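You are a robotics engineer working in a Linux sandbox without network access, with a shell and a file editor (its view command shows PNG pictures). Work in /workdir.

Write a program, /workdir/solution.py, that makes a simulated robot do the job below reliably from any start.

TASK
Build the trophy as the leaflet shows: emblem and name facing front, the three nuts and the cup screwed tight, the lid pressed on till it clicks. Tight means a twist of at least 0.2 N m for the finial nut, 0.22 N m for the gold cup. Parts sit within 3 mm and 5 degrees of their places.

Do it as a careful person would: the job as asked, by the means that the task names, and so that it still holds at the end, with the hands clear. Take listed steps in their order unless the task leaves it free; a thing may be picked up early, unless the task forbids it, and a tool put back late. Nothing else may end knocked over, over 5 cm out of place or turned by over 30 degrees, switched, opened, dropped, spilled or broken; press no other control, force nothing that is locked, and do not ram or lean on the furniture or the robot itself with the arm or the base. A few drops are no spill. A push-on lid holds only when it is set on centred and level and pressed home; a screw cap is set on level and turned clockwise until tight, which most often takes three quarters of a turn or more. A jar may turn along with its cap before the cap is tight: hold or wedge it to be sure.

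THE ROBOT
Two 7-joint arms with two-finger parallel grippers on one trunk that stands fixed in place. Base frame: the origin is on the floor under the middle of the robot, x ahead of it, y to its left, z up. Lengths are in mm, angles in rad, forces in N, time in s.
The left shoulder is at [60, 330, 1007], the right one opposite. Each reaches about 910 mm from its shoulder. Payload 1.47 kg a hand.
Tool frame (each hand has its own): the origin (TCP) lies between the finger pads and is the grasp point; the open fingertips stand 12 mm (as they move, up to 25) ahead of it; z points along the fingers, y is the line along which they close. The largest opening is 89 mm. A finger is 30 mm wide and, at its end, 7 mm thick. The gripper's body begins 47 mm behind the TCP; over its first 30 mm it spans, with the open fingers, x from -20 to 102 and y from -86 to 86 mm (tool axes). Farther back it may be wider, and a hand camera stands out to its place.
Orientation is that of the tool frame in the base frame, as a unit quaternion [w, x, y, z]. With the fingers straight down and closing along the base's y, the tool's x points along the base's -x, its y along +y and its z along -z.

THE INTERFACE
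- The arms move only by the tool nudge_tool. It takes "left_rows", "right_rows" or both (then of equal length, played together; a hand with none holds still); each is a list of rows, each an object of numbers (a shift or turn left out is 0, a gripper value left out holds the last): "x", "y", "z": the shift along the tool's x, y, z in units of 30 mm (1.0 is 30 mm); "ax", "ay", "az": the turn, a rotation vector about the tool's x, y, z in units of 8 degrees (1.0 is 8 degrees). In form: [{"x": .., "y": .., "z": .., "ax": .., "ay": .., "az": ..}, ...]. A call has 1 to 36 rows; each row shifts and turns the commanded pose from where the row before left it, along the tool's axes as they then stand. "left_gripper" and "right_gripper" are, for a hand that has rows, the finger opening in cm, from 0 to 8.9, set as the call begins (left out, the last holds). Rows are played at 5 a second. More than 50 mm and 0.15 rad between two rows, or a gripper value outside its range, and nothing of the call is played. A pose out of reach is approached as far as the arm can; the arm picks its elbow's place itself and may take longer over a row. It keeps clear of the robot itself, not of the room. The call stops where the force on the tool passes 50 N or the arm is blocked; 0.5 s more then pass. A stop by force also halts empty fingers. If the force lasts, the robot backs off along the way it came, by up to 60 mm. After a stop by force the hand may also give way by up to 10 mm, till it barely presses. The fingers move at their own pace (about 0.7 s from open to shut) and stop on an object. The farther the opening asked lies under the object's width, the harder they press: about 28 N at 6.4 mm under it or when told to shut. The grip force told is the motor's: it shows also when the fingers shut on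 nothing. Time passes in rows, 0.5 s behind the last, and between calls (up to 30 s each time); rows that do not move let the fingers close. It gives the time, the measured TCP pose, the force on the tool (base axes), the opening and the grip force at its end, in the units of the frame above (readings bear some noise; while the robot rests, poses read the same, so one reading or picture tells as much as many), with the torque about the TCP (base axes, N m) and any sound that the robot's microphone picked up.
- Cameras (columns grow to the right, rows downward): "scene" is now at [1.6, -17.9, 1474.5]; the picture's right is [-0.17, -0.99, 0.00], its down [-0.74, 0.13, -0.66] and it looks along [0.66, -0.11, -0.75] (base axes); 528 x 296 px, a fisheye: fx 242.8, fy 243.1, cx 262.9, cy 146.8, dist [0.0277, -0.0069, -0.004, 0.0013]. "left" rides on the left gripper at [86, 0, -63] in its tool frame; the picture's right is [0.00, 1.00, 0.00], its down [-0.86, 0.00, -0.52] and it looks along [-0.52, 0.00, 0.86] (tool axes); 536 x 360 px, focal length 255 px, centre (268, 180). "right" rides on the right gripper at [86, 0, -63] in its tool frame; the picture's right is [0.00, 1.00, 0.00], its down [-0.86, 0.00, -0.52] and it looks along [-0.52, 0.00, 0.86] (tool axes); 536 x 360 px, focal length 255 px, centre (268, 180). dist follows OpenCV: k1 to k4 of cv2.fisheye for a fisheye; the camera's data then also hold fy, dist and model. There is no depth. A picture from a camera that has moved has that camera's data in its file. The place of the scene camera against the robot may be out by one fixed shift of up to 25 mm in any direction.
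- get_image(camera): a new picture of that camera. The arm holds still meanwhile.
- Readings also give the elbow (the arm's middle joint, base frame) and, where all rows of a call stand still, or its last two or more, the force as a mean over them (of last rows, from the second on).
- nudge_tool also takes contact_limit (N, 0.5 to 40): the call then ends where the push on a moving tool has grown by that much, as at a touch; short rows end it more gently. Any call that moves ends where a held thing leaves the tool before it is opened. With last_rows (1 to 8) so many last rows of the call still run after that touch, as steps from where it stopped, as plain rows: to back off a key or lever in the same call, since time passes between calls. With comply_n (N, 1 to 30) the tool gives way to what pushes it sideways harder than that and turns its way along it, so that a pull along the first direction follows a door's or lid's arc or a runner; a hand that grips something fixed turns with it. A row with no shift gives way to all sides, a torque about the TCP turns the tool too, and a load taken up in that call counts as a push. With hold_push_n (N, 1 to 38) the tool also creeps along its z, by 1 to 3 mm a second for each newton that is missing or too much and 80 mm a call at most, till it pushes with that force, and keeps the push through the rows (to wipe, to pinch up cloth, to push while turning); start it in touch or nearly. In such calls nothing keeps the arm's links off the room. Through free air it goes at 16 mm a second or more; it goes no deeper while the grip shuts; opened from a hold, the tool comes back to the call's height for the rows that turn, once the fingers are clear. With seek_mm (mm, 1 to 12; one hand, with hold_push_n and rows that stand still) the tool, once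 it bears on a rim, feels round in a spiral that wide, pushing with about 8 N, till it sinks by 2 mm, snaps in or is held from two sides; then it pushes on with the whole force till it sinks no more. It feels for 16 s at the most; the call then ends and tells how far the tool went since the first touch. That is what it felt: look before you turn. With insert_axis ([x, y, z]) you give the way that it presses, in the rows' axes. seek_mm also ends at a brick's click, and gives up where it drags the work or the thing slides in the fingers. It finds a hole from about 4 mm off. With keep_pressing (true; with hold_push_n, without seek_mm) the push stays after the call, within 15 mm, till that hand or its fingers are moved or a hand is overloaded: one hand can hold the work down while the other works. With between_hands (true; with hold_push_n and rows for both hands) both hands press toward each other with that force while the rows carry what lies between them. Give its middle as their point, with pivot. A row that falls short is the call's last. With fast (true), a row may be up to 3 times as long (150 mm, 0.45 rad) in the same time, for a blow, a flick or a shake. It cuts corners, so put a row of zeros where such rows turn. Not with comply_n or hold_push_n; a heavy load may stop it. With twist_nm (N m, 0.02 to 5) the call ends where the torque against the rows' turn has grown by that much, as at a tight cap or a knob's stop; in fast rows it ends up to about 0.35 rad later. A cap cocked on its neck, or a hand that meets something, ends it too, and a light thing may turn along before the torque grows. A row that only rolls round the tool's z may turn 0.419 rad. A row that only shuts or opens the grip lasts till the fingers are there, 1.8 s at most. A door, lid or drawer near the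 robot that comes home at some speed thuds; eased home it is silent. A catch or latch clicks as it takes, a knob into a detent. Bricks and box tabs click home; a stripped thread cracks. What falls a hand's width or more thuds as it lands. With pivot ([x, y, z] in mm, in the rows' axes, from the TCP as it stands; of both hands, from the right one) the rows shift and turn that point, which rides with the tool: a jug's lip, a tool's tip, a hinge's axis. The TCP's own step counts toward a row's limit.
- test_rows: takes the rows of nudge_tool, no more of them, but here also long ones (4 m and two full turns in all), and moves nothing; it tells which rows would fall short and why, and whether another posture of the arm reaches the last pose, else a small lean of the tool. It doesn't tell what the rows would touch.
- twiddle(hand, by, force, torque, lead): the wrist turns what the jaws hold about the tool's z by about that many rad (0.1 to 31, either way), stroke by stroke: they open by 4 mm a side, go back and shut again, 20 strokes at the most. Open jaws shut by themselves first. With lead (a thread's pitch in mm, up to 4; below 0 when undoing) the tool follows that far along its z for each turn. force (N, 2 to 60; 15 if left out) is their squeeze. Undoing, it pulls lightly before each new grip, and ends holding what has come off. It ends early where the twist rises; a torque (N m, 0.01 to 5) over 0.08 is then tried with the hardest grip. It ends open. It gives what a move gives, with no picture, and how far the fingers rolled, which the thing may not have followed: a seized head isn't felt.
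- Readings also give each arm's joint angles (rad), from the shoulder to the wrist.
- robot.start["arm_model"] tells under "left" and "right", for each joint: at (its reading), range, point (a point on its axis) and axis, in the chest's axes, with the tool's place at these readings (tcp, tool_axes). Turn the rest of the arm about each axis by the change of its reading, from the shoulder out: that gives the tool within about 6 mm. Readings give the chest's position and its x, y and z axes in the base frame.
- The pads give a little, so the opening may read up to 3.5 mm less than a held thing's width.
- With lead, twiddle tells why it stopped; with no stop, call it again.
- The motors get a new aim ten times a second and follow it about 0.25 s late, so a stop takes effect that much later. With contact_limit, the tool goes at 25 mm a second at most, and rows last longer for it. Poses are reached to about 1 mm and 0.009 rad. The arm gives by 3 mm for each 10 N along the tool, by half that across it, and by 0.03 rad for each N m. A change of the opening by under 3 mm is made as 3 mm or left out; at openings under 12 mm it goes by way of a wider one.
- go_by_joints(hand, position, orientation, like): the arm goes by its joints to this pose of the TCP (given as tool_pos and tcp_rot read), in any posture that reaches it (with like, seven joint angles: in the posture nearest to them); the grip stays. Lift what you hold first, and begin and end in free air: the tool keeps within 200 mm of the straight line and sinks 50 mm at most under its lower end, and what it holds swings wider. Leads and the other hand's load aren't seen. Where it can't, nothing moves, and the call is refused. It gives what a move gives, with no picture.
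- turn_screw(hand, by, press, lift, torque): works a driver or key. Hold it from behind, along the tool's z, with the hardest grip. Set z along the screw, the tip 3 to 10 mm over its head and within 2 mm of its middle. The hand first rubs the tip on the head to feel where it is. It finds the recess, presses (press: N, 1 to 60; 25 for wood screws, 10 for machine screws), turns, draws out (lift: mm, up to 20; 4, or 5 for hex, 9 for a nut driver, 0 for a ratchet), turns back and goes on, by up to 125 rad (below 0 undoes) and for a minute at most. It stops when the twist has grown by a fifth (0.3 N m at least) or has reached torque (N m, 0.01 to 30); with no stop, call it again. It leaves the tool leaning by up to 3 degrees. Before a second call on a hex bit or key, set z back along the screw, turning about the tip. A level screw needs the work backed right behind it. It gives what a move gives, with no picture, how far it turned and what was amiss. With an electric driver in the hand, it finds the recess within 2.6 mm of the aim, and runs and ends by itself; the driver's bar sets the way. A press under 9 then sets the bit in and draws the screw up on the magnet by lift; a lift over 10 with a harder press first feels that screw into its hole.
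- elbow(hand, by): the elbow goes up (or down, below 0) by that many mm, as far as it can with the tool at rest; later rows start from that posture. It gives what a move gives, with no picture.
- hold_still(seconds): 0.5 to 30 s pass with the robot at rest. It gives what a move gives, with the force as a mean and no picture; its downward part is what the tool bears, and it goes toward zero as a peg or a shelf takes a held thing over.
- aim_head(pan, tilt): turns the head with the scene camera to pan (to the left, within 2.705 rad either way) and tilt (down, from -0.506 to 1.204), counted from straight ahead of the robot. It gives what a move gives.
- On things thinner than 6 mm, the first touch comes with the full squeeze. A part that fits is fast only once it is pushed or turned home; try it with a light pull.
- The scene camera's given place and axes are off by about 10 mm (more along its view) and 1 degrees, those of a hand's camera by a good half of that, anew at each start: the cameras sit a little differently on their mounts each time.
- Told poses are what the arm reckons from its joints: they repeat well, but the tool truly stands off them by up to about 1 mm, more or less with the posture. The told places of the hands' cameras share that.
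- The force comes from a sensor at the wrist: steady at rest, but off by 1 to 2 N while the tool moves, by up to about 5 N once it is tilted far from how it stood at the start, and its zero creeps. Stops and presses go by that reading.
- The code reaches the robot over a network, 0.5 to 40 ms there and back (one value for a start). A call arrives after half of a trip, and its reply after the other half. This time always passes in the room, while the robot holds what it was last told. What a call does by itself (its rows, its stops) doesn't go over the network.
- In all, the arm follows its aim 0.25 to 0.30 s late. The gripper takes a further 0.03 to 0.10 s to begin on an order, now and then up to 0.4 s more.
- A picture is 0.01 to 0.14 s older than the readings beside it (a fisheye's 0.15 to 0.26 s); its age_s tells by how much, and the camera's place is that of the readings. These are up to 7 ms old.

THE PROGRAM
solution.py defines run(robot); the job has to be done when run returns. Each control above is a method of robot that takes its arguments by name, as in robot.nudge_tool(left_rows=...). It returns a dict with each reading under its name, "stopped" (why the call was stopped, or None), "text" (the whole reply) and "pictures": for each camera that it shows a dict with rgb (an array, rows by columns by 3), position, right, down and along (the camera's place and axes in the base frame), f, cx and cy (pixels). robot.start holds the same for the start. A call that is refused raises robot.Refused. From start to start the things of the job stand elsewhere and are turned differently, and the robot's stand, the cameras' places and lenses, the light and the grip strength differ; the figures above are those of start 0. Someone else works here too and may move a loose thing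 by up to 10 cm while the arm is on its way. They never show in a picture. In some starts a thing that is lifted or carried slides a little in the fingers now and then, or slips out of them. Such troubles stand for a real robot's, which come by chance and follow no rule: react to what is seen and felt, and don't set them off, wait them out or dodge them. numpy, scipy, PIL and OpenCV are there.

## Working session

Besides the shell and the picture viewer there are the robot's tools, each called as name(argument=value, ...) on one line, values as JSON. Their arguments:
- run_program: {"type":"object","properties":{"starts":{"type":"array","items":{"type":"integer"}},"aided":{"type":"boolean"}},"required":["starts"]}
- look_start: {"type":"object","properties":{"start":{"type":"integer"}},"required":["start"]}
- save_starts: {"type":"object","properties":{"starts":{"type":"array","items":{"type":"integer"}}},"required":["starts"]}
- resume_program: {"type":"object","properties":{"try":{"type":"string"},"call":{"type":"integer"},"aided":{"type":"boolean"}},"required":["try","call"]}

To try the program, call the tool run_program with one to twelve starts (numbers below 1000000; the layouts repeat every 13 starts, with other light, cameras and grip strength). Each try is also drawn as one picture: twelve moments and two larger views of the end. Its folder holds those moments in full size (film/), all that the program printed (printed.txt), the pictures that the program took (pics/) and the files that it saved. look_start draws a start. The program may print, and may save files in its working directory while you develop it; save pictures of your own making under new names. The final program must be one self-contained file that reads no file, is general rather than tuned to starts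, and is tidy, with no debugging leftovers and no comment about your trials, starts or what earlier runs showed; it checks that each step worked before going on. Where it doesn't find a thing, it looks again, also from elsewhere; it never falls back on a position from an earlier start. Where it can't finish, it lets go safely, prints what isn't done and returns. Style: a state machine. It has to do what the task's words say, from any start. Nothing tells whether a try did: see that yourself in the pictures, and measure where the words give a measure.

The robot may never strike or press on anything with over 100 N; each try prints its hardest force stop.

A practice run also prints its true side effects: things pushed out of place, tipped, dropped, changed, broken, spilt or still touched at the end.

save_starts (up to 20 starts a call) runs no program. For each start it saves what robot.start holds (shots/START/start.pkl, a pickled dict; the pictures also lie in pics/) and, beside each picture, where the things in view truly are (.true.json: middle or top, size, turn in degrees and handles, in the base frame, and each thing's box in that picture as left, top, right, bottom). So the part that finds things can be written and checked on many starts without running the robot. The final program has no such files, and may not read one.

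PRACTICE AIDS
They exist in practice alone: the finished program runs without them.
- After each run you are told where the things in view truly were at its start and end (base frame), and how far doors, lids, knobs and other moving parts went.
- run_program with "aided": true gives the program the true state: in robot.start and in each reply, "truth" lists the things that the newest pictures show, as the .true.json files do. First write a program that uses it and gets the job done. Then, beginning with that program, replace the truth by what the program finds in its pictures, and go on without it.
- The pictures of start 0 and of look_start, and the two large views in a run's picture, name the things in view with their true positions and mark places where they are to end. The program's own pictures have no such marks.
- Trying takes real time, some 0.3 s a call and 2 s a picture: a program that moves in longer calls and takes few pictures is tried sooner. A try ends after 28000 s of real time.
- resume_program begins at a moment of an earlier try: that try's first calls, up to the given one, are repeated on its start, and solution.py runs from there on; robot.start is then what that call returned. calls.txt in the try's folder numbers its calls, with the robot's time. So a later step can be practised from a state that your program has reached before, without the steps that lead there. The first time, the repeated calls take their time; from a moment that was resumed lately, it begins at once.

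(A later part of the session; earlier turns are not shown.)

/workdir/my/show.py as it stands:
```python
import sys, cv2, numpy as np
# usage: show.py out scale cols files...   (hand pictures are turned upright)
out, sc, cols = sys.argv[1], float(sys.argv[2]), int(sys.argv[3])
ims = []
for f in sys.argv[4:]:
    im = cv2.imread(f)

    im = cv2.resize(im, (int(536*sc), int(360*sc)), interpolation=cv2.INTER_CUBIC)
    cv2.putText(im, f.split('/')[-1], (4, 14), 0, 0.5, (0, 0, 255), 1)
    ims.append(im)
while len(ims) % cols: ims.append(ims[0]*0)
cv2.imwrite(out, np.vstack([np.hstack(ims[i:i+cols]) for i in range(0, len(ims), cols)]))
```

run_program(starts=[0])

```text
start 0: the program ran to its end; ended at 84 s after 75 calls; force stops 0; side effects: none; picture: runs/007_start0/film.png
truly, at the start (base frame, mm): gold ring middle [610.0, 43.0, 746.0], turned -80.0 degrees; gold ring middle [735.0, 105.0, 746.0], turned -94.0 degrees; blue column middle [805.0, 133.0, 775.0], turned -73.0 degrees; gold ring middle [643.0, 120.0, 746.0], turned -88.0 degrees; gold ring middle [604.0, 177.0, 746.0], turned -105.0 degrees; blue column middle [742.0, 160.0, 775.0], turned -92.0 degrees; gold ring middle [590.0, 259.0, 746.0], turned -96.0 degrees; gold ring middle [687.0, 255.0, 746.0], turned -69.0 degrees; green column middle [768.0, 261.0, 775.0], turned -88.0 degrees; emblem medallion middle [800.0, 346.0, 768.0], turned -120.0 degrees; name plate middle [665.0, 365.0, 763.0], turned -94.0 degrees; trophy deck middle [747.0, -228.0, 774.0], turned -83.0 degrees; cup stem middle [612.0, -295.0, 753.0], turned -101.0 degrees; finial nut middle [596.0, -123.0, 753.0], turned -65.0 degrees; finial nut middle [594.0, -182.0, 753.0], turned -85.0 degrees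; finial nut middle [592.0, -243.0, 753.0], turned -113.0 degrees
truly, at the end (base frame, mm): gold ring middle [610.0, 43.0, 746.0], turned -80.0 degrees; gold ring middle [735.0, 105.0, 746.0], turned -94.0 degrees; blue column middle [805.0, 133.0, 775.0], turned -73.0 degrees; gold ring middle [643.0, 120.0, 746.0], turned -88.0 degrees; gold ring middle [604.0, 177.0, 746.0], turned -105.0 degrees; blue column middle [742.0, 160.0, 775.0], turned -92.0 degrees; gold ring middle [590.0, 259.0, 746.0], turned -96.0 degrees; gold ring middle [687.0, 255.0, 746.0], turned -69.0 degrees; green column middle [768.0, 261.0, 775.0], turned -88.0 degrees; emblem medallion middle [800.0, 346.0, 768.0], turned -120.0 degrees; name plate middle [665.0, 365.0, 763.0], turned -94.0 degrees; trophy deck middle [747.0, -228.0, 774.0], turned -83.0 degrees; cup stem middle [612.0, -295.0, 753.0], turned -101.0 degrees; green collar middle [675.0, -383.0, 745.0], turned -90.0 degrees; finial nut middle [596.0, -123.0, 753.0], turned -65.0 degrees; finial nut middle [594.0, -182.0, 753.0], turned -85.0 degrees
ve left [740 -10 950] err [-27.2 112.5 -17.1] [1.62 3.1  5.23] F [0.4, -0.2, 0.5] w 88.9 None t 33.0 []
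move left [660 -10 940] err [-0.8  0.3 -0.1] [-0.06  0.08 -0.16] F [0.3, 0.2, 0.3] w 88.9 None t 34.6 []
move left [600 100 880] err [ 0.6  1.1 -0.4] [ 0.05 -0.14  0.18] F [-0.2, 0.8, 0.3] w 88.9 None t 37.3 []
move left [ 480  330 1020] err [ 1.  -0.1  0.5] [-0.11 -0.11 -0.34] F [0.0, -0.4, 0.1] w 88.9 None t 40.5 []
move right [ 640 -330  950] err [-0.5  0.2  0.4] [ 0.09 -0.04  0.13] F [-0.1, 0.4, -0.1] w 88.9 None t 42.2 []
move right [ 640 -150  960] err [ 0.7 -0.5  0. ] [-0.09  0.12 -0.38] F [0.1, -0.1, 0.2] w 88.9 None t 43.8 []
move right [720 -25 960] err [ 0.3 -0.1  1.1] [-0.18 -0.17  0.59] F [-0.1, 0.7, -0.2] w 88.9 None t 46.0 []
move right [ 740 -230  880] err [-1.3  2.2 -1. ] [ 0.14 -0.13 -0.08] F [0.0, 0.3, -0.1] w 88.9 None t 48.5 []
move right [ 600 -180  840] err [-0.1 -0.4  0.3] [ 0.02  0.3  -0.11] F [-0.1, 0.1, 0.2] w 88.9 None t 50.7 []
move right [ 600 -180  840] err [-0.6 -0.7 -0.5] [ 0.01 -0.    0.04] F [0.0, 0.3, -0.1] w 88.9 None t 53.3 []
move right [ 600 -240  840] err [0.3 0.2 0.5] [ 0.4  -0.38 -0.35] F [-0.1, 0.2, -0.4] w 88.9 None t 57.5 []
move right [ 650 -330  830] err [-0.4 -0.1 -0.7] [-0.27  0.18  0.17] F [0.4, 0.6, -0.4] w 88.9 None t 60.6 []
move right [ 740 -380  840] err [ 0.  -0.1 -0.2] [-0.03  0.2   0.11] F [-0.9, 0.8, -0.3] w 88.9 None t 61.9 []
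move right [ 840 -420  880] err [ 0.1 -0.3  1. ] [ 0.29 -0.02 -0.15] F [0.0, 0.2, 0.3] w 88.9 None t 63.1 []
move right [ 820 -420  850] err [-0.4  0.2  0.3] [-0.12 -0.35  0.19] F [-0.1, 0.2, -0.1] w 88.9 None t 64.7 []
move right [ 600 -180  800] err [-0.4  0.2 -0.2] [ 0.03  0.32 -0.25] F [-0.5, 0.2, 0.2] w 88.9 None t 67.2 []
move right [ 700 -370  810] err [ 1.3 -0.2  0.5] [0.2  0.   0.19] F [-0.4, 0.3, -0.3] w 88.9 None t 69.0 []
move right [ 600 -330  950] err [0.6 1.8 0.2] [-0.34 -0.28 -0.06] F [0.0, 0.3, -0.4] w 88.9 None t 71.7 []
move right [ 600 -330  950] err [ 0.1 -0.3  0. ] [-0.25  0.19  0.07] F [-0.1, 0.1, 0.0] w 60.0 None t 73.0 []
move right [ 600 -330  950] err [0.2 0.1 0.1] [ 0.25  0.19 -0.07] F [-0.1, 0.2, 0.0] w 35.0 None t 75.8 []
move right [ 600 -330  950] err [0.2 0.1 0.1] [ 0.25  0.19 -0.07] F [-0.1, 0.3, 0.1] w 25.8 None t 78.1 []
move right [ 600 -330  950] err [-0.7 -0.5 -0.4] [-0.23 -0.28 -0.04] F [0.2, -0.2, -0.4] w 9.9 None t 80.4 []
move right [ 600 -330  950] err [ 0.5 -0.3  0.7] [-0.23 -0.28 -0.04] F [-0.3, 0.0, 0.2] w 0.0 None t 82.7 []
```

```bash
cd /workdir; cat runs/007_start0/printed.txt;  python3 my/show.py my/v.png 1.2 3 $(ls runs/007_start0/pics/*_left.png | sed -n 2,16p); python3 my/show.py my/v2.png 1.2 3 $(ls runs/007_start0/pics/*_right.png | sed -n 2,19p); python3 - <<'EOF'
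import cv2
for f in ('my/v.png','my/v2.png'):
    pass
EOF
sed -i 's/    if im.shape\[:2\] == (360, 536): im = im\[::-1, ::-1\]//' my/show.py; python3 my/show.py my/v.png 1.2 3 $(ls runs/007_start0/pics/*_left.png | sed -n 2,16p); python3 my/show.py my/v2.png 1.2 3 $(ls runs/007_start0/pics/*_right.png | sed -n 2,19p)
```

```text
move right [ 480 -330 1020] err [0.5 0.7 0.1] [-0.11  0.11 -0.11] F [0.1, 0.2, -0.1] w 88.9 None t 2.2 []
turned right 3.028 [-0.29, -0.202, 0.265, 2.096, 0.054, 1.241, -0.049] [0.001, 1.0, 0.001, 0.0] None
move left [ 480  330 1020] err [-0.5 -0.3  0.1] [0.11 0.   0.11] F [-0.2, 0.1, 0.6] w 88.9 None t 6.8 []
turned left 3.063 [-0.152, -0.199, 0.141, 2.096, 0.028, 1.241, -0.026] [-0.001, 1.0, -0.002, 0.001] None
move left [640 300 950] err [ 0.8 -0.1  0.5] [-0.25 -0.04  0.07] F [0.8, 0.3, 0.3] w 88.9 None t 10.5 []
move left [640 150 950] err [-0.1  0.6 -0.7] [ 0.41 -0.05  0.44] F [0.5, 0.7, 0.1] w 88.9 None t 11.9 []
move left [680 220 880] err [ 0.1 -1.5 -0.6] [-0.26  0.29 -0.41] F [0.0, -0.2, 0.3] w 88.9 None t 13.1 []
move left [600 230 860] err [ 0.4  0.9 -0.3] [ 0.02 -0.08  0.13] F [0.2, 0.1, 0.3] w 88.9 None t 15.4 []
move left [600 200 860] err [-0.6 -0.3  0.4] [-0.14 -0.29 -0.01] F [0.3, -0.1, 0.5] w 88.9 None t 19.0 []
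move left [720 330 870] err [-0.1 -1.4 -0.6] [0.19 0.34 0.17] F [0.3, -0.2, 0.3] w 88.9 None t 21.8 []
move left [700 360 850] err [ 0.1  1.9 -0.4] [-0.1  -0.28 -0.31] F [0.4, -0.4, 0.4] w 88.9 None t 23.9 []
move left [620 370 830] err [-0.3 -0.4  0.4] [0.26 0.16 0.02] F [0.1, -0.4, 0.1] w 88.9 None t 25.1 []
move left [640 370 850] err [0.2 0.4 0.3] [-0.35 -0.45 -0.17] F [0.4, 0.3, 0.2] w 88.9 None t 27.9 []
move left [760 200 880] err [ 0.9  0.  -2.1] [-0.06  0.32 -0.01] F [0.5, -0.2, 0.5] w 88.9 None t 30.4 []
move left [690  60 960] err [ 22.9  45.7 -27.4] [-0.23 -1.42  5.11] F [0.1, 0.1, 0.5] w 88.9 None t 32.2 []
move left [740 -10 950] err [-27.2 112.5 -17.1] [1.62 3.1  5.23] F [0.4, -0.2, 0.5] w 88.9 None t 33.0 []
move left [660 -10 940] err [-0.8  0.3 -0.1] [-0.06  0.08 -0.16] F [0.3, 0.2, 0.3] w 88.9 None t 34.6 []
move left [600 100 880] err [ 0.6  1.1 -0.4] [ 0.05 -0.14  0.18] F [-0.2, 0.8, 0.3] w 88.9 None t 37.3 []
move left [ 480  330 1020] err [ 1.  -0.1  0.5] [-0.11 -0.11 -0.34] F [0.0, -0.4, 0.1] w 88.9 None t 40.5 []
move right [ 640 -330  950] err [-0.5  0.2  0.4] [ 0.09 -0.04  0.13] F [-0.1, 0.4, -0.1] w 88.9 None t 42.2 []
move right [ 640 -150  960] err [ 0.7 -0.5  0. ] [-0.09  0.12 -0.38] F [0.1, -0.1, 0.2] w 88.9 None t 43.8 []
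move right [720 -25 960] err [ 0.3 -0.1  1.1] [-0.18 -0.17  0.59] F [-0.1, 0.7, -0.2] w 88.9 None t 46.0 []
move right [ 740 -230  880] err [-1.3  2.2 -1. ] [ 0.14 -0.13 -0.08] F [0.0, 0.3, -0.1] w 88.9 None t 48.5 []
move right [ 600 -180  840] err [-0.1 -0.4  0.3] [ 0.02  0.3  -0.11] F [-0.1, 0.1, 0.2] w 88.9 None t 50.7 []
move right [ 600 -180  840] err [-0.6 -0.7 -0.5] [ 0.01 -0.    0.04] F [0.0, 0.3, -0.1] w 88.9 None t 53.3 []
move right [ 600 -240  840] err [0.3 0.2 0.5] [ 0.4  -0.38 -0.35] F [-0.1, 0.2, -0.4] w 88.9 None t 57.5 []
move right [ 650 -330  830] err [-0.4 -0.1 -0.7] [-0.27  0.18  0.17] F [0.4, 0.6, -0.4] w 88.9 None t 60.6 []
move right [ 740 -380  840] err [ 0.  -0.1 -0.2] [-0.03  0.2   0.11] F [-0.9, 0.8, -0.3] w 88.9 None t 61.9 []
move right [ 840 -420  880] err [ 0.1 -0.3  1. ] [ 0.29 -0.02 -0.15] F [0.0, 0.2, 0.3] w 88.9 None t 63.1 []
move right [ 820 -420  850] err [-0.4  0.2  0.3] [-0.12 -0.35  0.19] F [-0.1, 0.2, -0.1] w 88.9 None t 64.7 []
move right [ 600 -180  800] err [-0.4  0.2 -0.2] [ 0.03  0.32 -0.25] F [-0.5, 0.2, 0.2] w 88.9 None t 67.2 []
move right [ 700 -370  810] err [ 1.3 -0.2  0.5] [0.2  0.   0.19] F [-0.4, 0.3, -0.3] w 88.9 None t 69.0 []
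move right [ 600 -330  950] err [0.6 1.8 0.2] [-0.34 -0.28 -0.06] F [0.0, 0.3, -0.4] w 88.9 None t 71.7 []
move right [ 600 -330  950] err [ 0.1 -0.3  0. ] [-0.25  0.19  0.07] F [-0.1, 0.1, 0.0] w 60.0 None t 73.0 []
move right [ 600 -330  950] err [0.2 0.1 0.1] [ 0.25  0.19 -0.07] F [-0.1, 0.2, 0.0] w 35.0 None t 75.8 []
move right [ 600 -330  950] err [0.2 0.1 0.1] [ 0.25  0.19 -0.07] F [-0.1, 0.3, 0.1] w 25.8 None t 78.1 []
move right [ 600 -330  950] err [-0.7 -0.5 -0.4] [-0.23 -0.28 -0.04] F [0.2, -0.2, -0.4] w 9.9 None t 80.4 []
move right [ 600 -330  950] err [ 0.5 -0.3  0.7] [-0.23 -0.28 -0.04] F [-0.3, 0.0, 0.2] w 0.0 None t 82.7 []
```

View /workdir/my/v.png

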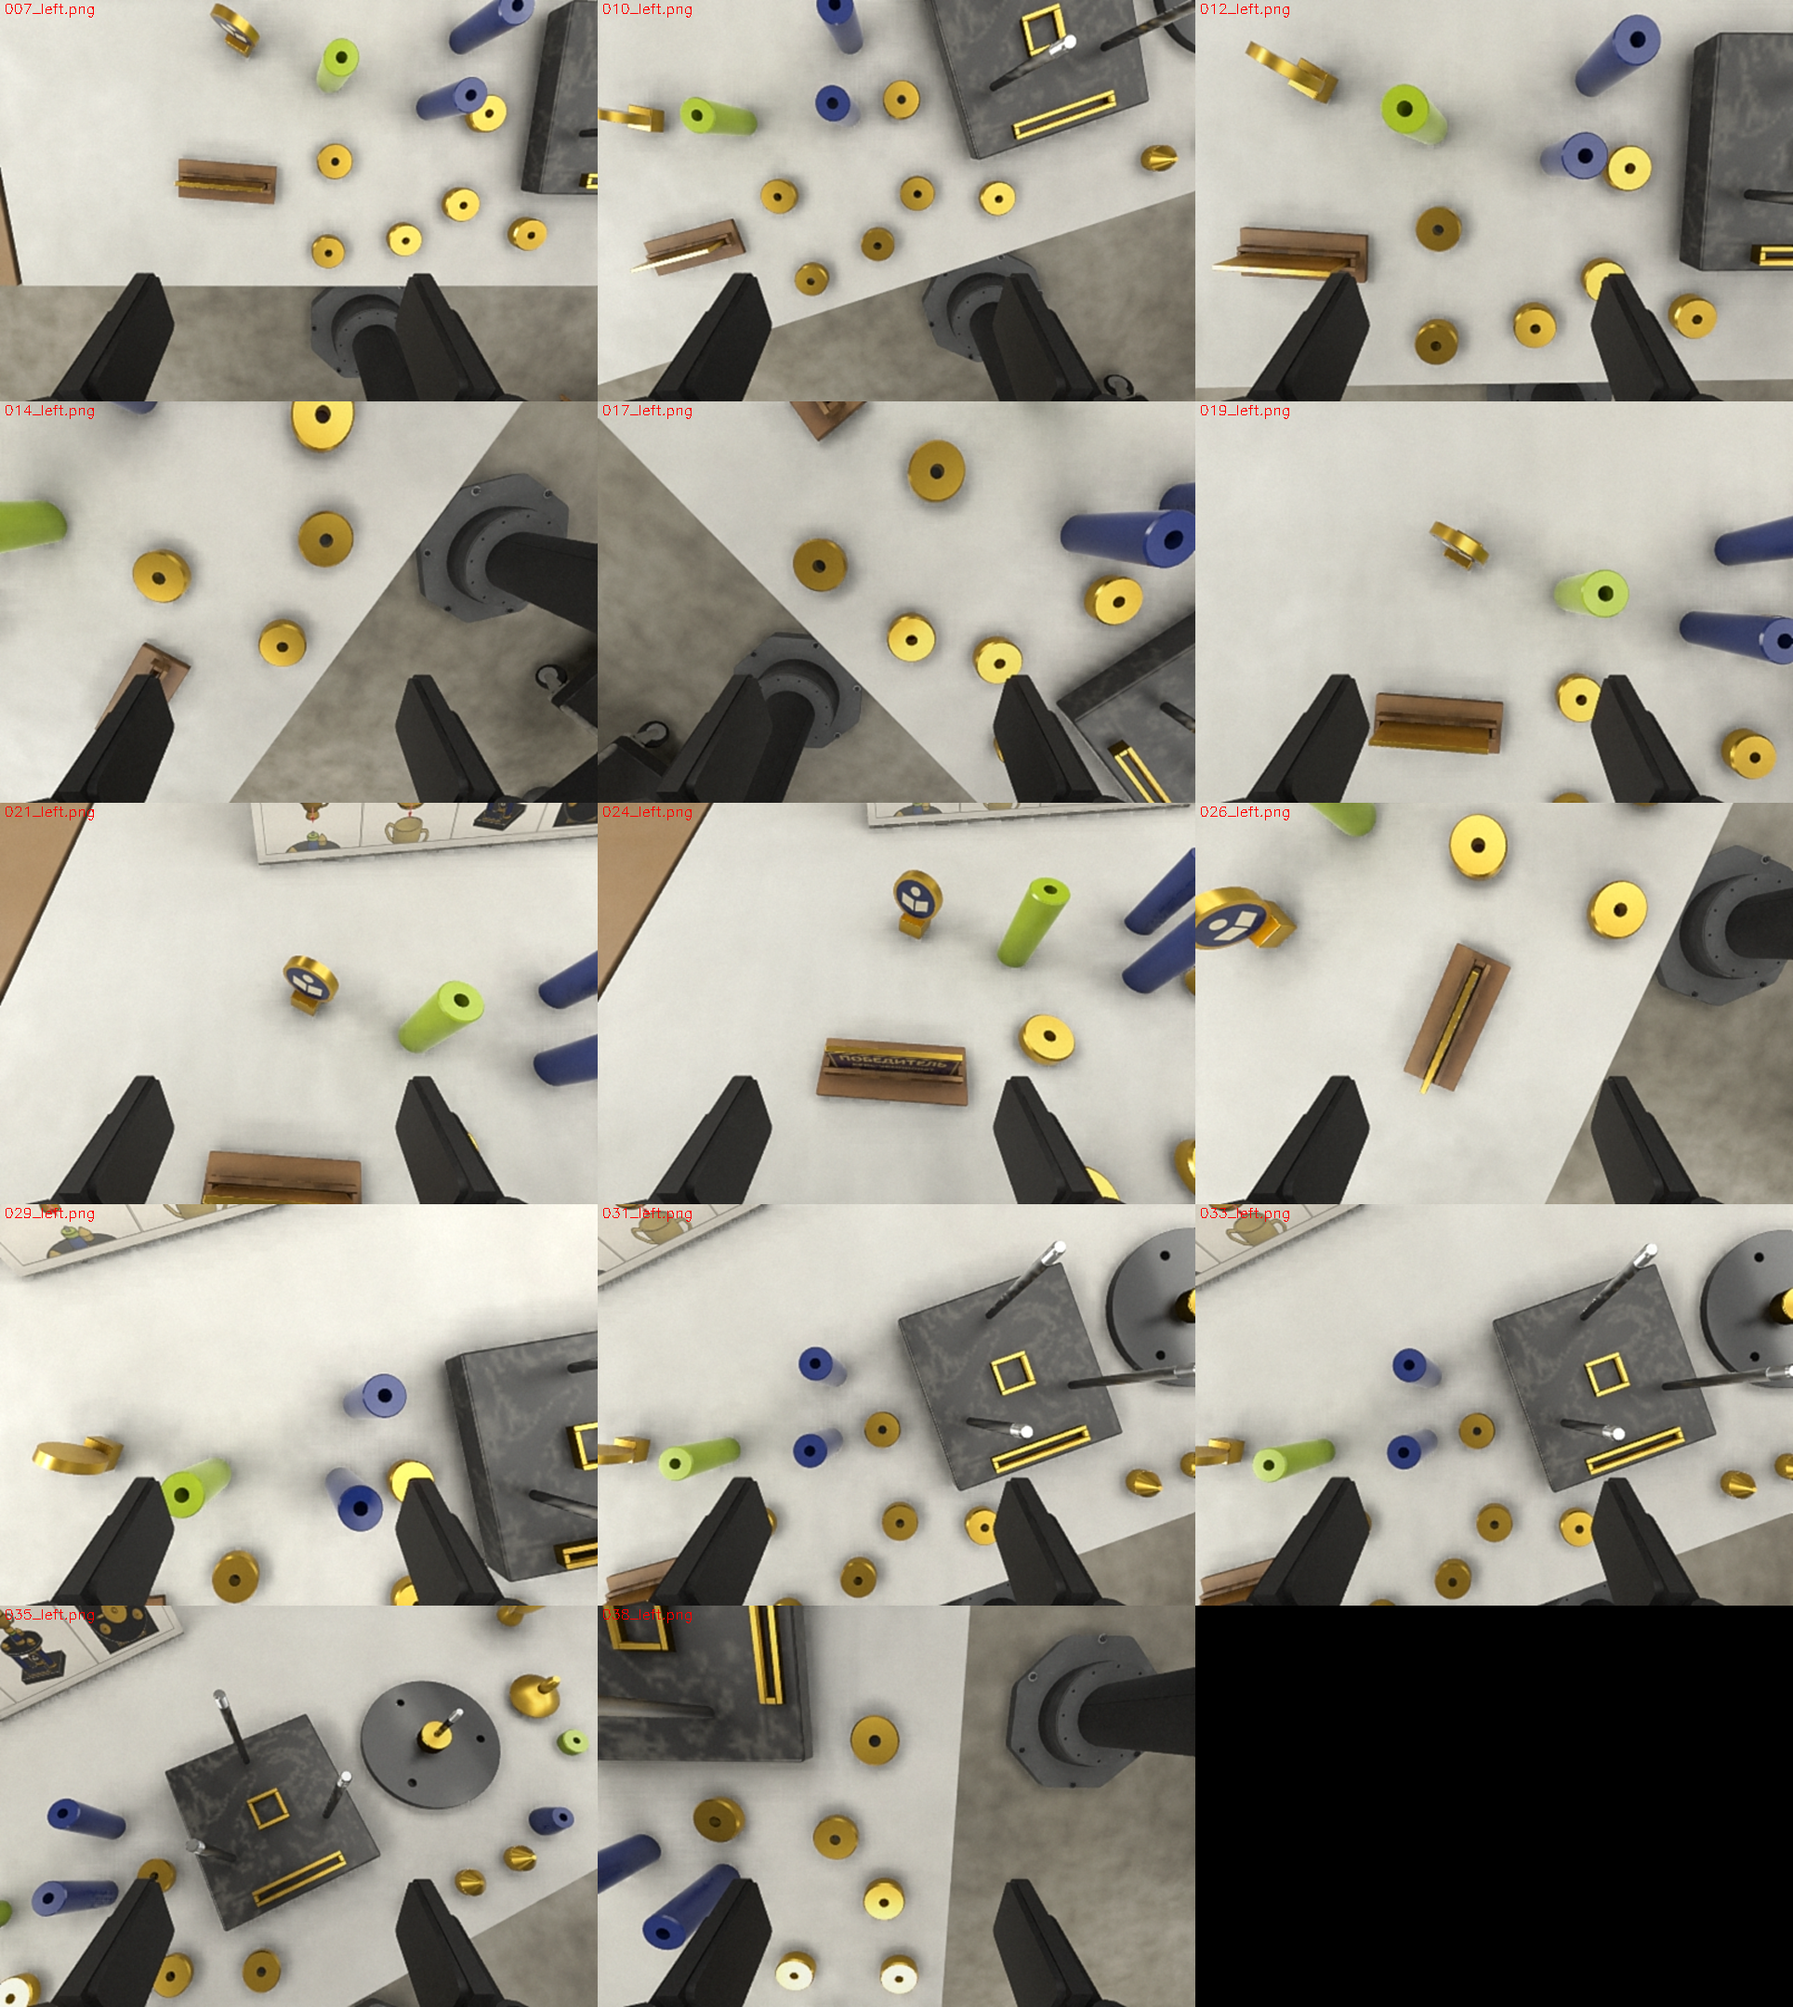

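View /workdir/my/v2.png

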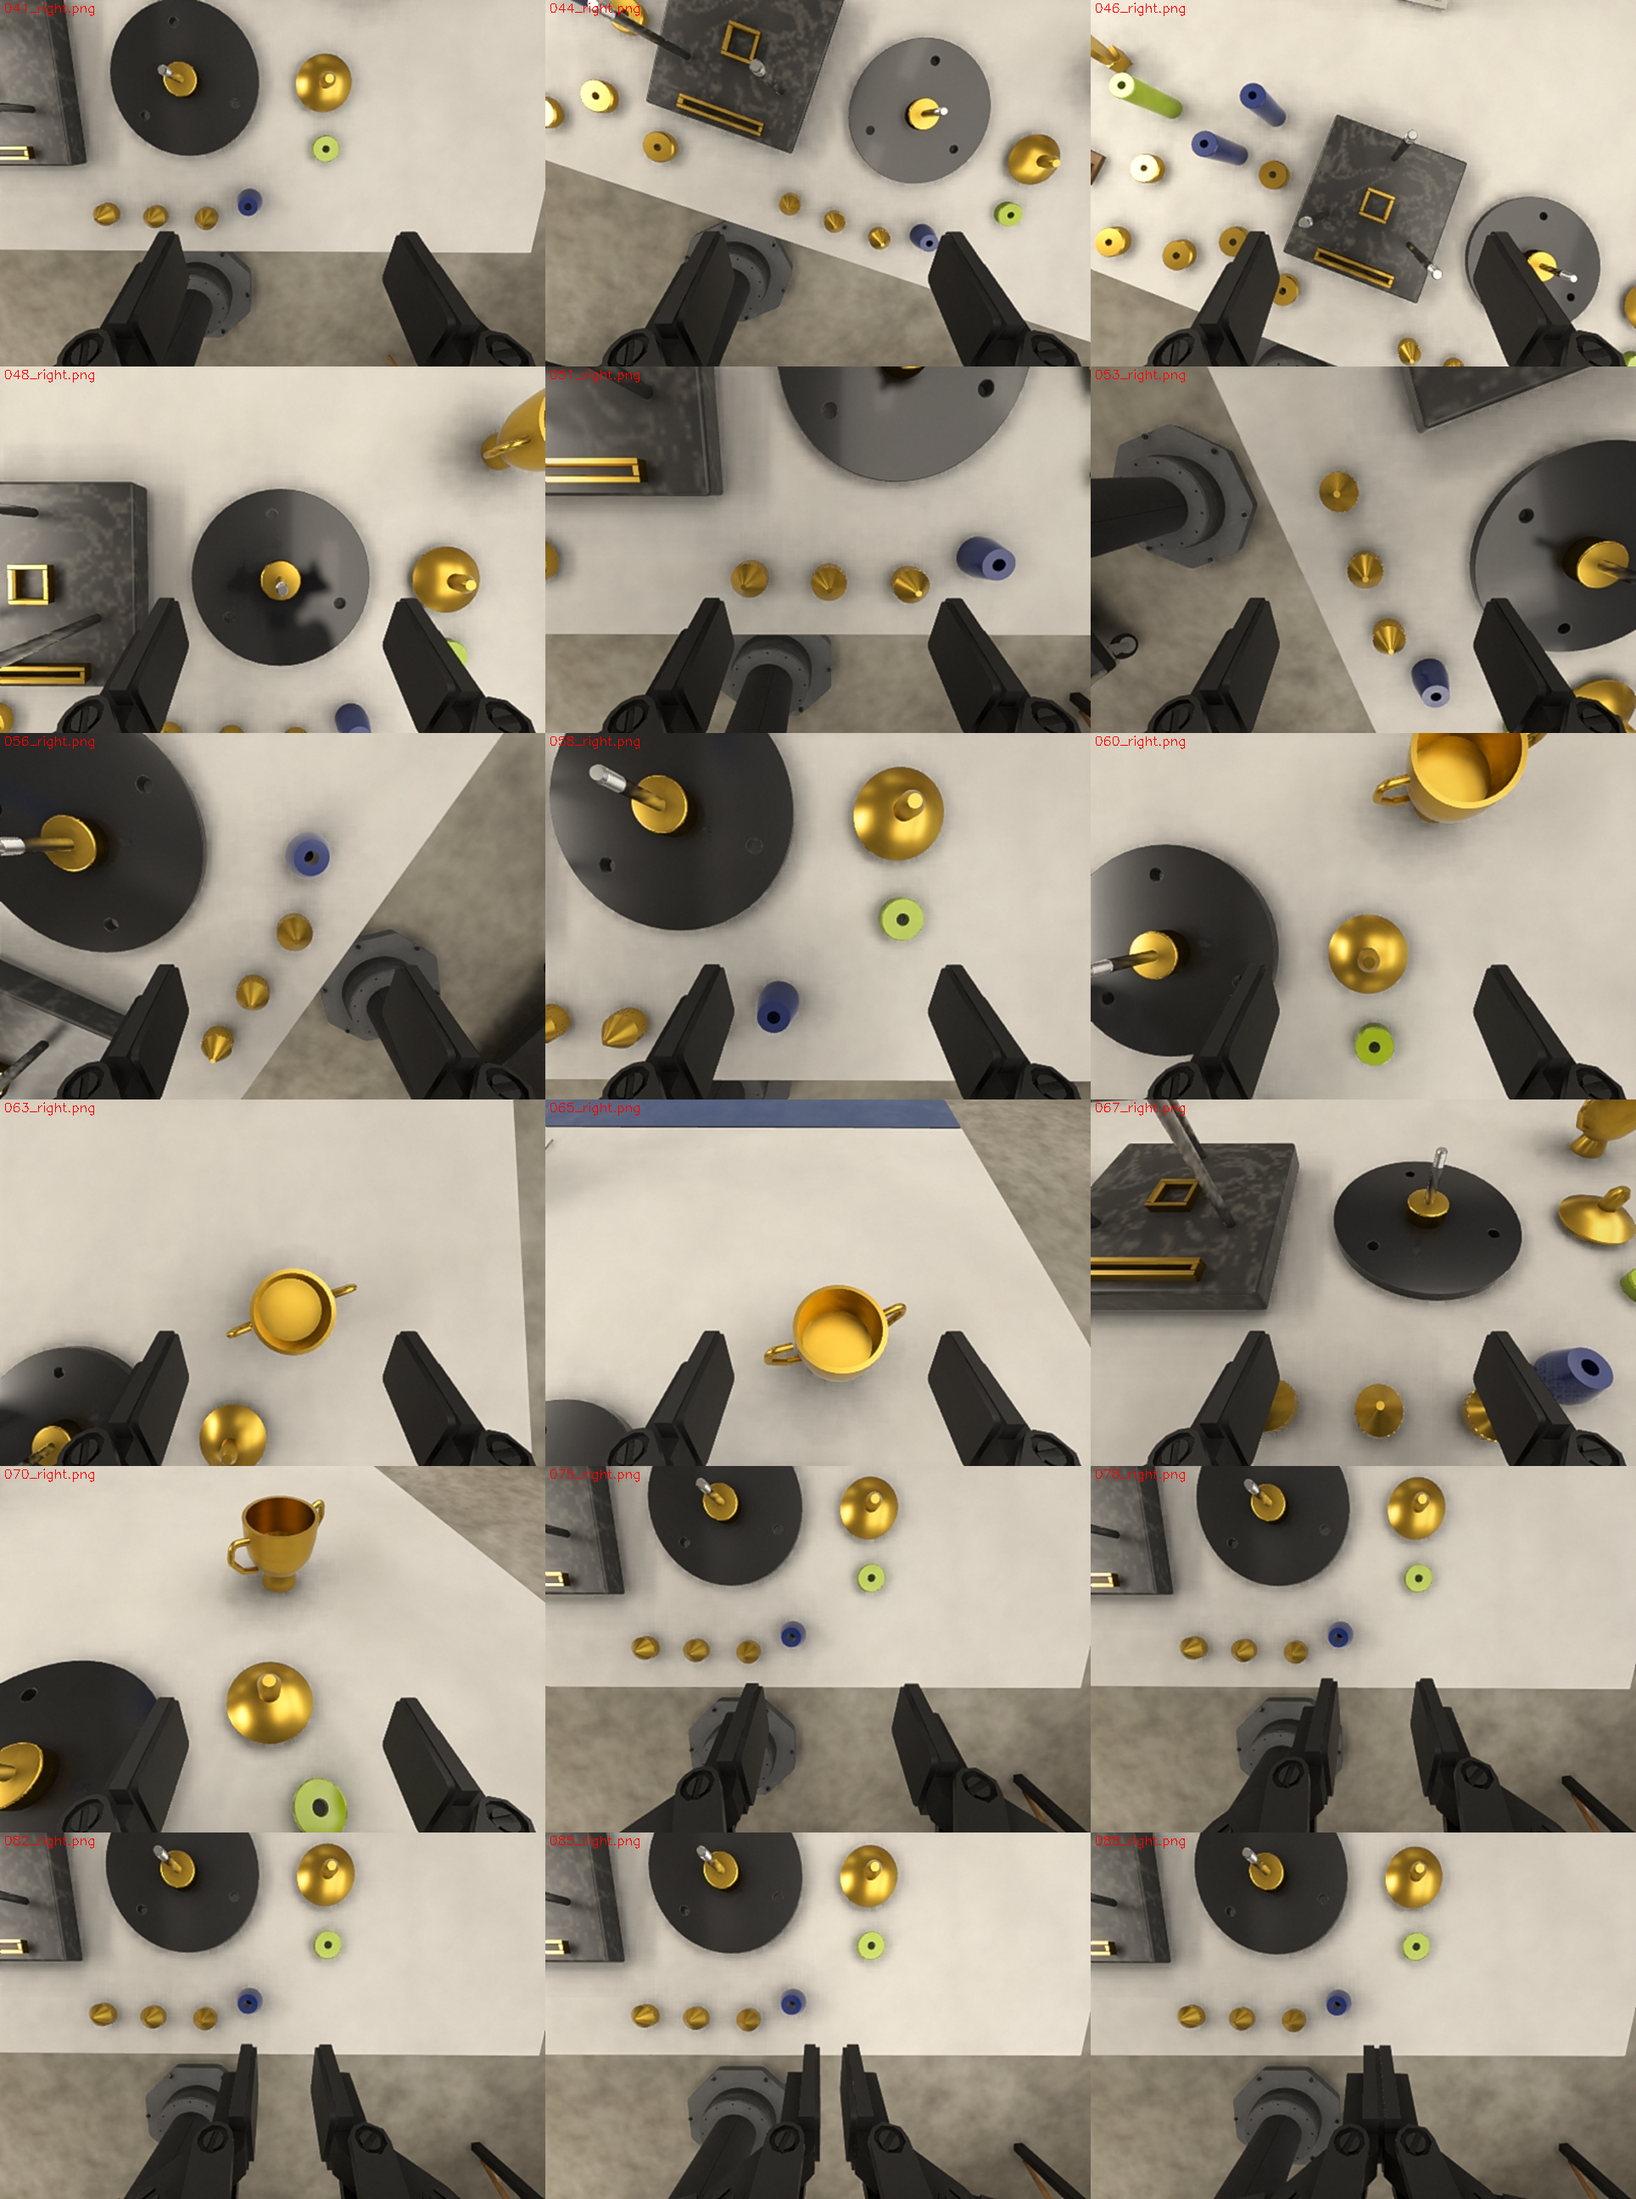

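```bash
cd /workdir/my; cat > calib0.py <<'EOF'
import numpy as np, cv2, pickle, glob, json
from scipy.spatial.transform import Rotation as Rot
from scipy.optimize import least_squares
from scipy import ndimage as ndi
def load(f):
    p=pickle.load(open(f,'rb'))[0]
    R=np.stack([p['right'],p['down'],p['along']],1); u,_,vt=np.linalg.svd(R); 
    return dict(rgb=p['rgb'],R=u@vt,t=np.array(p['position']),f=p['f'],c=np.array([p['cx'],p['cy']]))
def corr(v,x):
    w=dict(v); w['R']=v['R']@Rot.from_rotvec(x[3:6]).as_matrix(); w['t']=v['t']+v['R']@x[:3]
    if len(x)>6: w['f']=v['f']*(1+x[6])
    return w
def proj(v,P):
    q=(np.asarray(P,float)-v['t'])@v['R']; return v['c']+v['f']*q[...,:2]/q[...,2:]-0.5
def onz(v,uv,z):
    uv=np.asarray(uv,float)+0.5
    d=np.concatenate([(uv-v['c'])/v['f'],np.ones(uv.shape[:-1]+(1,))],-1)@v['R'].T
    return v['t']+d*((z-v['t'][2])/d[...,2:])
def rect(v,c,z,half,res=0.25,yaw=0):
    g=np.arange(-half,half+1e-6,res); a,b=np.meshgrid(-g,-g,indexing='ij')
    cs,sn=np.cos(yaw),np.sin(yaw)
    P=np.stack([c[0]+a*cs-b*sn,c[1]+a*sn+b*cs,np.full_like(a,z)],-1); uv=proj(v,P).astype(np.float32)
    return cv2.remap(v['rgb'],uv[...,0],uv[...,1],cv2.INTER_CUBIC),P
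def hole(v,P,search=12):
    im,G=rect(v,P,P[2],search+8,0.5); g=np.log(im.max(2).astype(float)+8)
    yy,xx=np.mgrid[-16:17,-16:17]*0.5; r=np.hypot(xx,yy)
    k=((r>6)&(r<8))/((r>6)&(r<8)).sum()-(r<4)/(r<4).sum()
    s=cv2.filter2D(g,-1,k)[16:-16,16:-16]; i,j=np.unravel_index(s.argmax(),s.shape)
    if s[i,j]<0.5: return None
    c=G[i+16,j+16].copy()
    for it in range(3):
        a=np.linspace(0,2*np.pi,36,endpoint=False); d=np.stack([np.cos(a),np.sin(a),0*a],1); rr=np.arange(2.5,7.6,0.1)
        uv=proj(v,c+d[:,None]*rr[None,:,None]); pr=ndi.map_coordinates(v['rgb'].max(2).astype(float),[uv[...,1],uv[...,0]],order=3)
        gr=np.maximum(np.gradient(pr,axis=1),0)**3; e=(gr*rr).sum(1)/(gr.sum(1)+1e-9)
        A=np.c_[d[:,:2],np.ones(36)]; x=np.linalg.lstsq(A,e,rcond=None)[0]; c[:2]+=x[:2]
    return proj(v,c),x[2],np.std(A@x-e)
if __name__=='__main__':
  out={}
  for side,pts in (('l',[(610,43,752),(735,105,752),(643,120,752),(604,177,752),(590,259,752),(687,255,752),(805,133,810),(742,160,810),(768,261,810)]),('r',[(610,43,752),(735,105,752),(643,120,752),(604,177,752),(805,133,810),(742,160,810),(612,-295,766),(675,-383,750)])):
    V=[load(f) for f in sorted(glob.glob(f'../runs/007_start0/{side}[0-9]*.pkl'))]
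    pts=np.array(pts,float); x=np.zeros(6); P=pts.copy()
    for it in range(3):
        obs=[]
        for i,v in enumerate(V):
            w=corr(v,x)
            for j,p in enumerate(P):
                uv=proj(w,p)
                if not(12<uv[0]<524 and 12<uv[1]<348): continue
                h=hole(w,p,14 if it==0 else 4)
                if h and h[2]<0.3: obs.append((i,j,h[0],h[1],h[2]))
        def res(z):
            Q=z[6:].reshape(-1,3); W=[corr(v,z[:6]) for v in V]
            return np.concatenate([proj(W[i],Q[j])-uv for i,j,uv,_,_ in obs]+[(Q-pts).ravel()*0.02])
        s=least_squares(res,np.r_[x,P.ravel()],loss='soft_l1',f_scale=0.5,x_scale='jac'); x=s.x[:6]; P=s.x[6:].reshape(-1,3)
    print(side,len(obs),'rms',np.median(np.abs(s.fun)),np.round(x[:3],2),np.round(np.degrees(x[3:]),2)); print(np.round(P-pts,2))
    for j in range(len(P)): print(j,np.round([o[3] for o in obs if o[1]==j],2))
    r=s.fun[:2*len(obs)].reshape(-1,2)
    for i in range(len(V)):
        m=[k for k,o in enumerate(obs) if o[0]==i]
        if m: print('view',i,len(m),np.round(r[m].mean(0),2),np.round(r[m].std(0),2))
    out[side]=x
  pickle.dump(out,open('cal0.pkl','wb'))
EOF
python3 calib0.py
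```

```text
l 70 rms 0.1289217059963903 [ 2.7  -2.97 -0.84] [ 0.16  0.82 -0.19]
[[ 0.36 -0.09  0.47]
 [ 0.09  0.22  0.29]
 [-0.22 -0.09  0.61]
 [ 0.2   0.3   0.65]
 [ 0.26  0.25  0.35]
 [ 0.27  0.28  0.4 ]
 [-0.2   0.62  0.45]
 [ 0.05  0.15  0.41]
 [ 0.03  0.51  0.36]]
0 [3.97 3.98 4.15 4.1  4.07 4.25 4.21]
1 [3.97 4.05 4.14 4.17 4.1  4.03 4.4 ]
2 [3.93 4.01 4.15 4.17 4.22 4.17 4.13 4.29]
3 [3.86 4.16 4.14 4.3  4.16 4.21 4.23 4.06]
4 [3.97 4.14 4.32 4.21 4.31 4.22 3.82]
5 [3.97 4.03 4.27 4.3  4.34 4.14 4.17 4.24 4.38 3.78]
6 [4.26 4.24 4.18 4.17 4.2 ]
7 [4.17 4.29 4.25 4.36 4.28 4.21 4.22 4.19 4.29]
8 [4.21 4.26 4.34 4.32 4.32 4.27 4.34 4.22 4.2 ]
view 0 8 [0.17 0.  ] [0.11 0.09]
view 1 8 [-0.16  0.31] [0.16 0.21]
view 2 8 [0.07 0.2 ] [0.12 0.18]
view 3 3 [0.64 0.03] [0.04 0.07]
view 4 6 [-0.33 -0.34] [0.09 0.09]
view 5 3 [ 0.08 -0.03] [0.04 0.13]
view 6 1 [0.12 0.32] [0. 0.]
view 7 2 [0.36 0.42] [0.04 0.02]
view 8 2 [-0.08 -0.11] [0.06 0.03]
view 9 4 [-0.09 -0.8 ] [0.1  0.36]
view 10 7 [ 0.1 -0.1] [0.13 0.12]
view 11 7 [ 0.09 -0.19] [0.14 0.07]
view 12 4 [ 0.1  -0.06] [0.19 0.04]
view 13 7 [-0.36  0.29] [0.18 0.16]
r 20 rms 0.021679945182488537 [-5.62  2.2  -4.41] [-0.78 -0.17 -0.16]
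[[ 0.6  -1.06  0.97]
 [ 0.02 -0.29 -0.1 ]
 [-0.14 -1.    0.6 ]
 [-0.27 -0.49 -0.17]
 [-0.16 -0.15 -0.12]
 [ 0.07 -0.39 -0.25]
 [ 0.46 -0.1   0.21]
 [ 0.75  0.52  0.23]]
0 [4.18 4.1 ]
1 [4.23]
2 [3.87 4.22]
3 [4.12]
4 [4.12]
5 [4.14]
6 [4.17 3.97 4.23 4.13 4.27 4.36 4.31]
7 [4.05 4.06 4.33 4.28 4.39]
view 0 2 [-0.4   0.05] [0.02 0.  ]
view 1 4 [0.08 0.01] [0.04 0.08]
view 2 6 [-0.02  0.02] [0.03 0.03]
view 4 1 [-0.03  0.08] [0. 0.]
view 5 1 [ 0.04 -0.44] [0. 0.]
view 6 1 [-0.72  0.05] [0. 0.]
view 7 2 [0.2  0.23] [0.12 0.21]
view 8 1 [-0.48 -0.37] [0. 0.]
view 11 1 [0.38 0.11] [0. 0.]
view 12 1 [ 0.26 -0.17] [0. 0.]
```

```bash
cd /workdir/my; cat > meas.py <<'EOF'
from calib0 import *
cal=pickle.load(open('cal0.pkl','rb'))
L=[corr(load(f),cal['l']) for f in sorted(glob.glob('../runs/007_start0/l[0-9]*.pkl'))]
R=[corr(load(f),cal['r']) for f in sorted(glob.glob('../runs/007_start0/r[0-9]*.pkl'))]
R4=[corr(load(f),cal['r']) for f in sorted(glob.glob('../runs/004_start0/r[0-9]*.pkl'))]
R3=[corr(load(f'../runs/003_start0/a{i}.pkl'),cal['r']) for i in (3,4)]
L3=[corr(load(f'../runs/003_start0/a{i}.pkl'),cal['l']) for i in (0,1,2)]
def vrect(v,c,hw,z0,z1,res=0.2,az=None,gamma=1):
    """vertical plane through c facing the camera, with mm ticks"""
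    d=np.array(c[:2])-v['t'][:2]; d/=np.linalg.norm(d)
    if az is not None: d=np.array([np.cos(np.radians(az)),np.sin(np.radians(az))])
    r=np.array([d[1],-d[0]])
    a=np.arange(-hw,hw+1e-6,res); z=np.arange(z1,z0-1e-6,-res); Z,A=np.meshgrid(z,a,indexing='ij')
    P=np.stack([c[0]+A*r[0],c[1]+A*r[1],Z],-1); uv=proj(v,P).astype(np.float32)
    im=cv2.remap(v['rgb'],uv[...,0],uv[...,1],cv2.INTER_CUBIC)[...,::-1].copy()
    im=(255*(im/255.)**gamma).astype(np.uint8)
    for zz in range(int(np.ceil(z0/5)*5),int(z1)+1,5):
        y=int(round((z1-zz)/res)); cv2.line(im,(0,y),(10,y),(0,0,255),1)
        if zz%10==0: cv2.putText(im,str(zz),(12,y+4),0,0.35,(0,0,255),1)
        for aa in range(-int(hw//5*5),int(hw)+1,5): cv2.circle(im,(int(round((aa+hw)/res)),y),1 if aa==0 else 0,(255,0,255),-1)
    return im
def hrect(v,c,z,half,res=0.25,yaw=0,gamma=1,step=10):
    im=rect(v,c,z,half,res,yaw)[0][...,::-1].copy(); im=(255*(im/255.)**gamma).astype(np.uint8)
    for a in range(-int(half//step*step),int(half)+1,step):
        for b in range(-int(half//step*step),int(half)+1,step): cv2.circle(im,(int(round((half-b)/res)),int(round((half-a)/res))),1,(255,0,255) if a and b else (0,255,0),-1)
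    return im
def tile(ims,cols):
    h=max(i.shape[0] for i in ims); w=max(i.shape[1] for i in ims)
    ims=[cv2.copyMakeBorder(i,0,h-i.shape[0]+2,0,w-i.shape[1]+2,cv2.BORDER_CONSTANT) for i in ims]
    while len(ims)%cols: ims.append(ims[0]*0)
    return np.vstack([np.hstack(ims[i:i+cols]) for i in range(0,len(ims),cols)])
EOF
python3 - <<'EOF'
from meas import *
# height of gold frames by photo-consistency of their bright top
def gold(im): im=im.astype(float); return np.clip(im[...,0]-im[...,2]-25,0,60)
vs=[L[1],L[10],L[12],R[1],R[2],R4[0],R4[5]]
for z in np.arange(764,776,1.):
    g=[gold(rect(v,(743,-25),z,80,0.5)[0]) for v in vs]
    print(z,np.min(g,0).sum().round(),end='; ')
print()
for z in np.arange(758,770,1.):
    g=[rect(v,(775,-25),z,40,0.5)[0].mean(2) for v in [L[10],L[12],R[2],R4[0],R4[1]]]
    g=[cv2.GaussianBlur(a,(0,0),1.5)-cv2.GaussianBlur(a,(0,0),6) for a in g]; g=[np.clip(a,-4,4)[:70,:60] for a in g]
    print(z,np.var(np.mean(g,0)).round(3),end='; ')
print()
print('table edge',onz(L[0],[(20,256),(250,256),(500,256)],740).round(1), onz(R[0],[(20,247),(500,248),(521,248),(535,195)],740).round(1))
cv2.imwrite('v.png',tile([hrect(R[2],(743,-25),764,100,0.25),hrect(L[10],(743,-25),771,100,0.25),vrect(R4[1],(743-86,-25),100,735,890,0.25,az=0,gamma=.7),vrect(R4[1],(743-31,-25),100,735,890,0.25,az=0)],2))
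EOF
```

```text
764.0 4630.0; 765.0 3320.0; 766.0 2570.0; 767.0 4296.0; 768.0 11473.0; 769.0 26917.0; 770.0 52552.0; 771.0 88843.0; 772.0 134565.0; 773.0 177630.0; 774.0 209345.0; 775.0 228855.0; 
758.0 0.508; 759.0 0.522; 760.0 0.553; 761.0 0.609; 762.0 0.692; 763.0 0.793; 764.0 0.919; 765.0 1.204; 766.0 1.605; 767.0 2.106; 768.0 2.531; 769.0 2.734; 
table edge [[546.4 599.3 740. ]
 [546.  312.8 740. ]
 [545.5  -9.6 740. ]] [[ 542.9   -2.7  740. ]
 [ 545.8 -622.6  740. ]
 [ 545.9 -649.5  740. ]
 [ 616.5 -651.8  740. ]]
```

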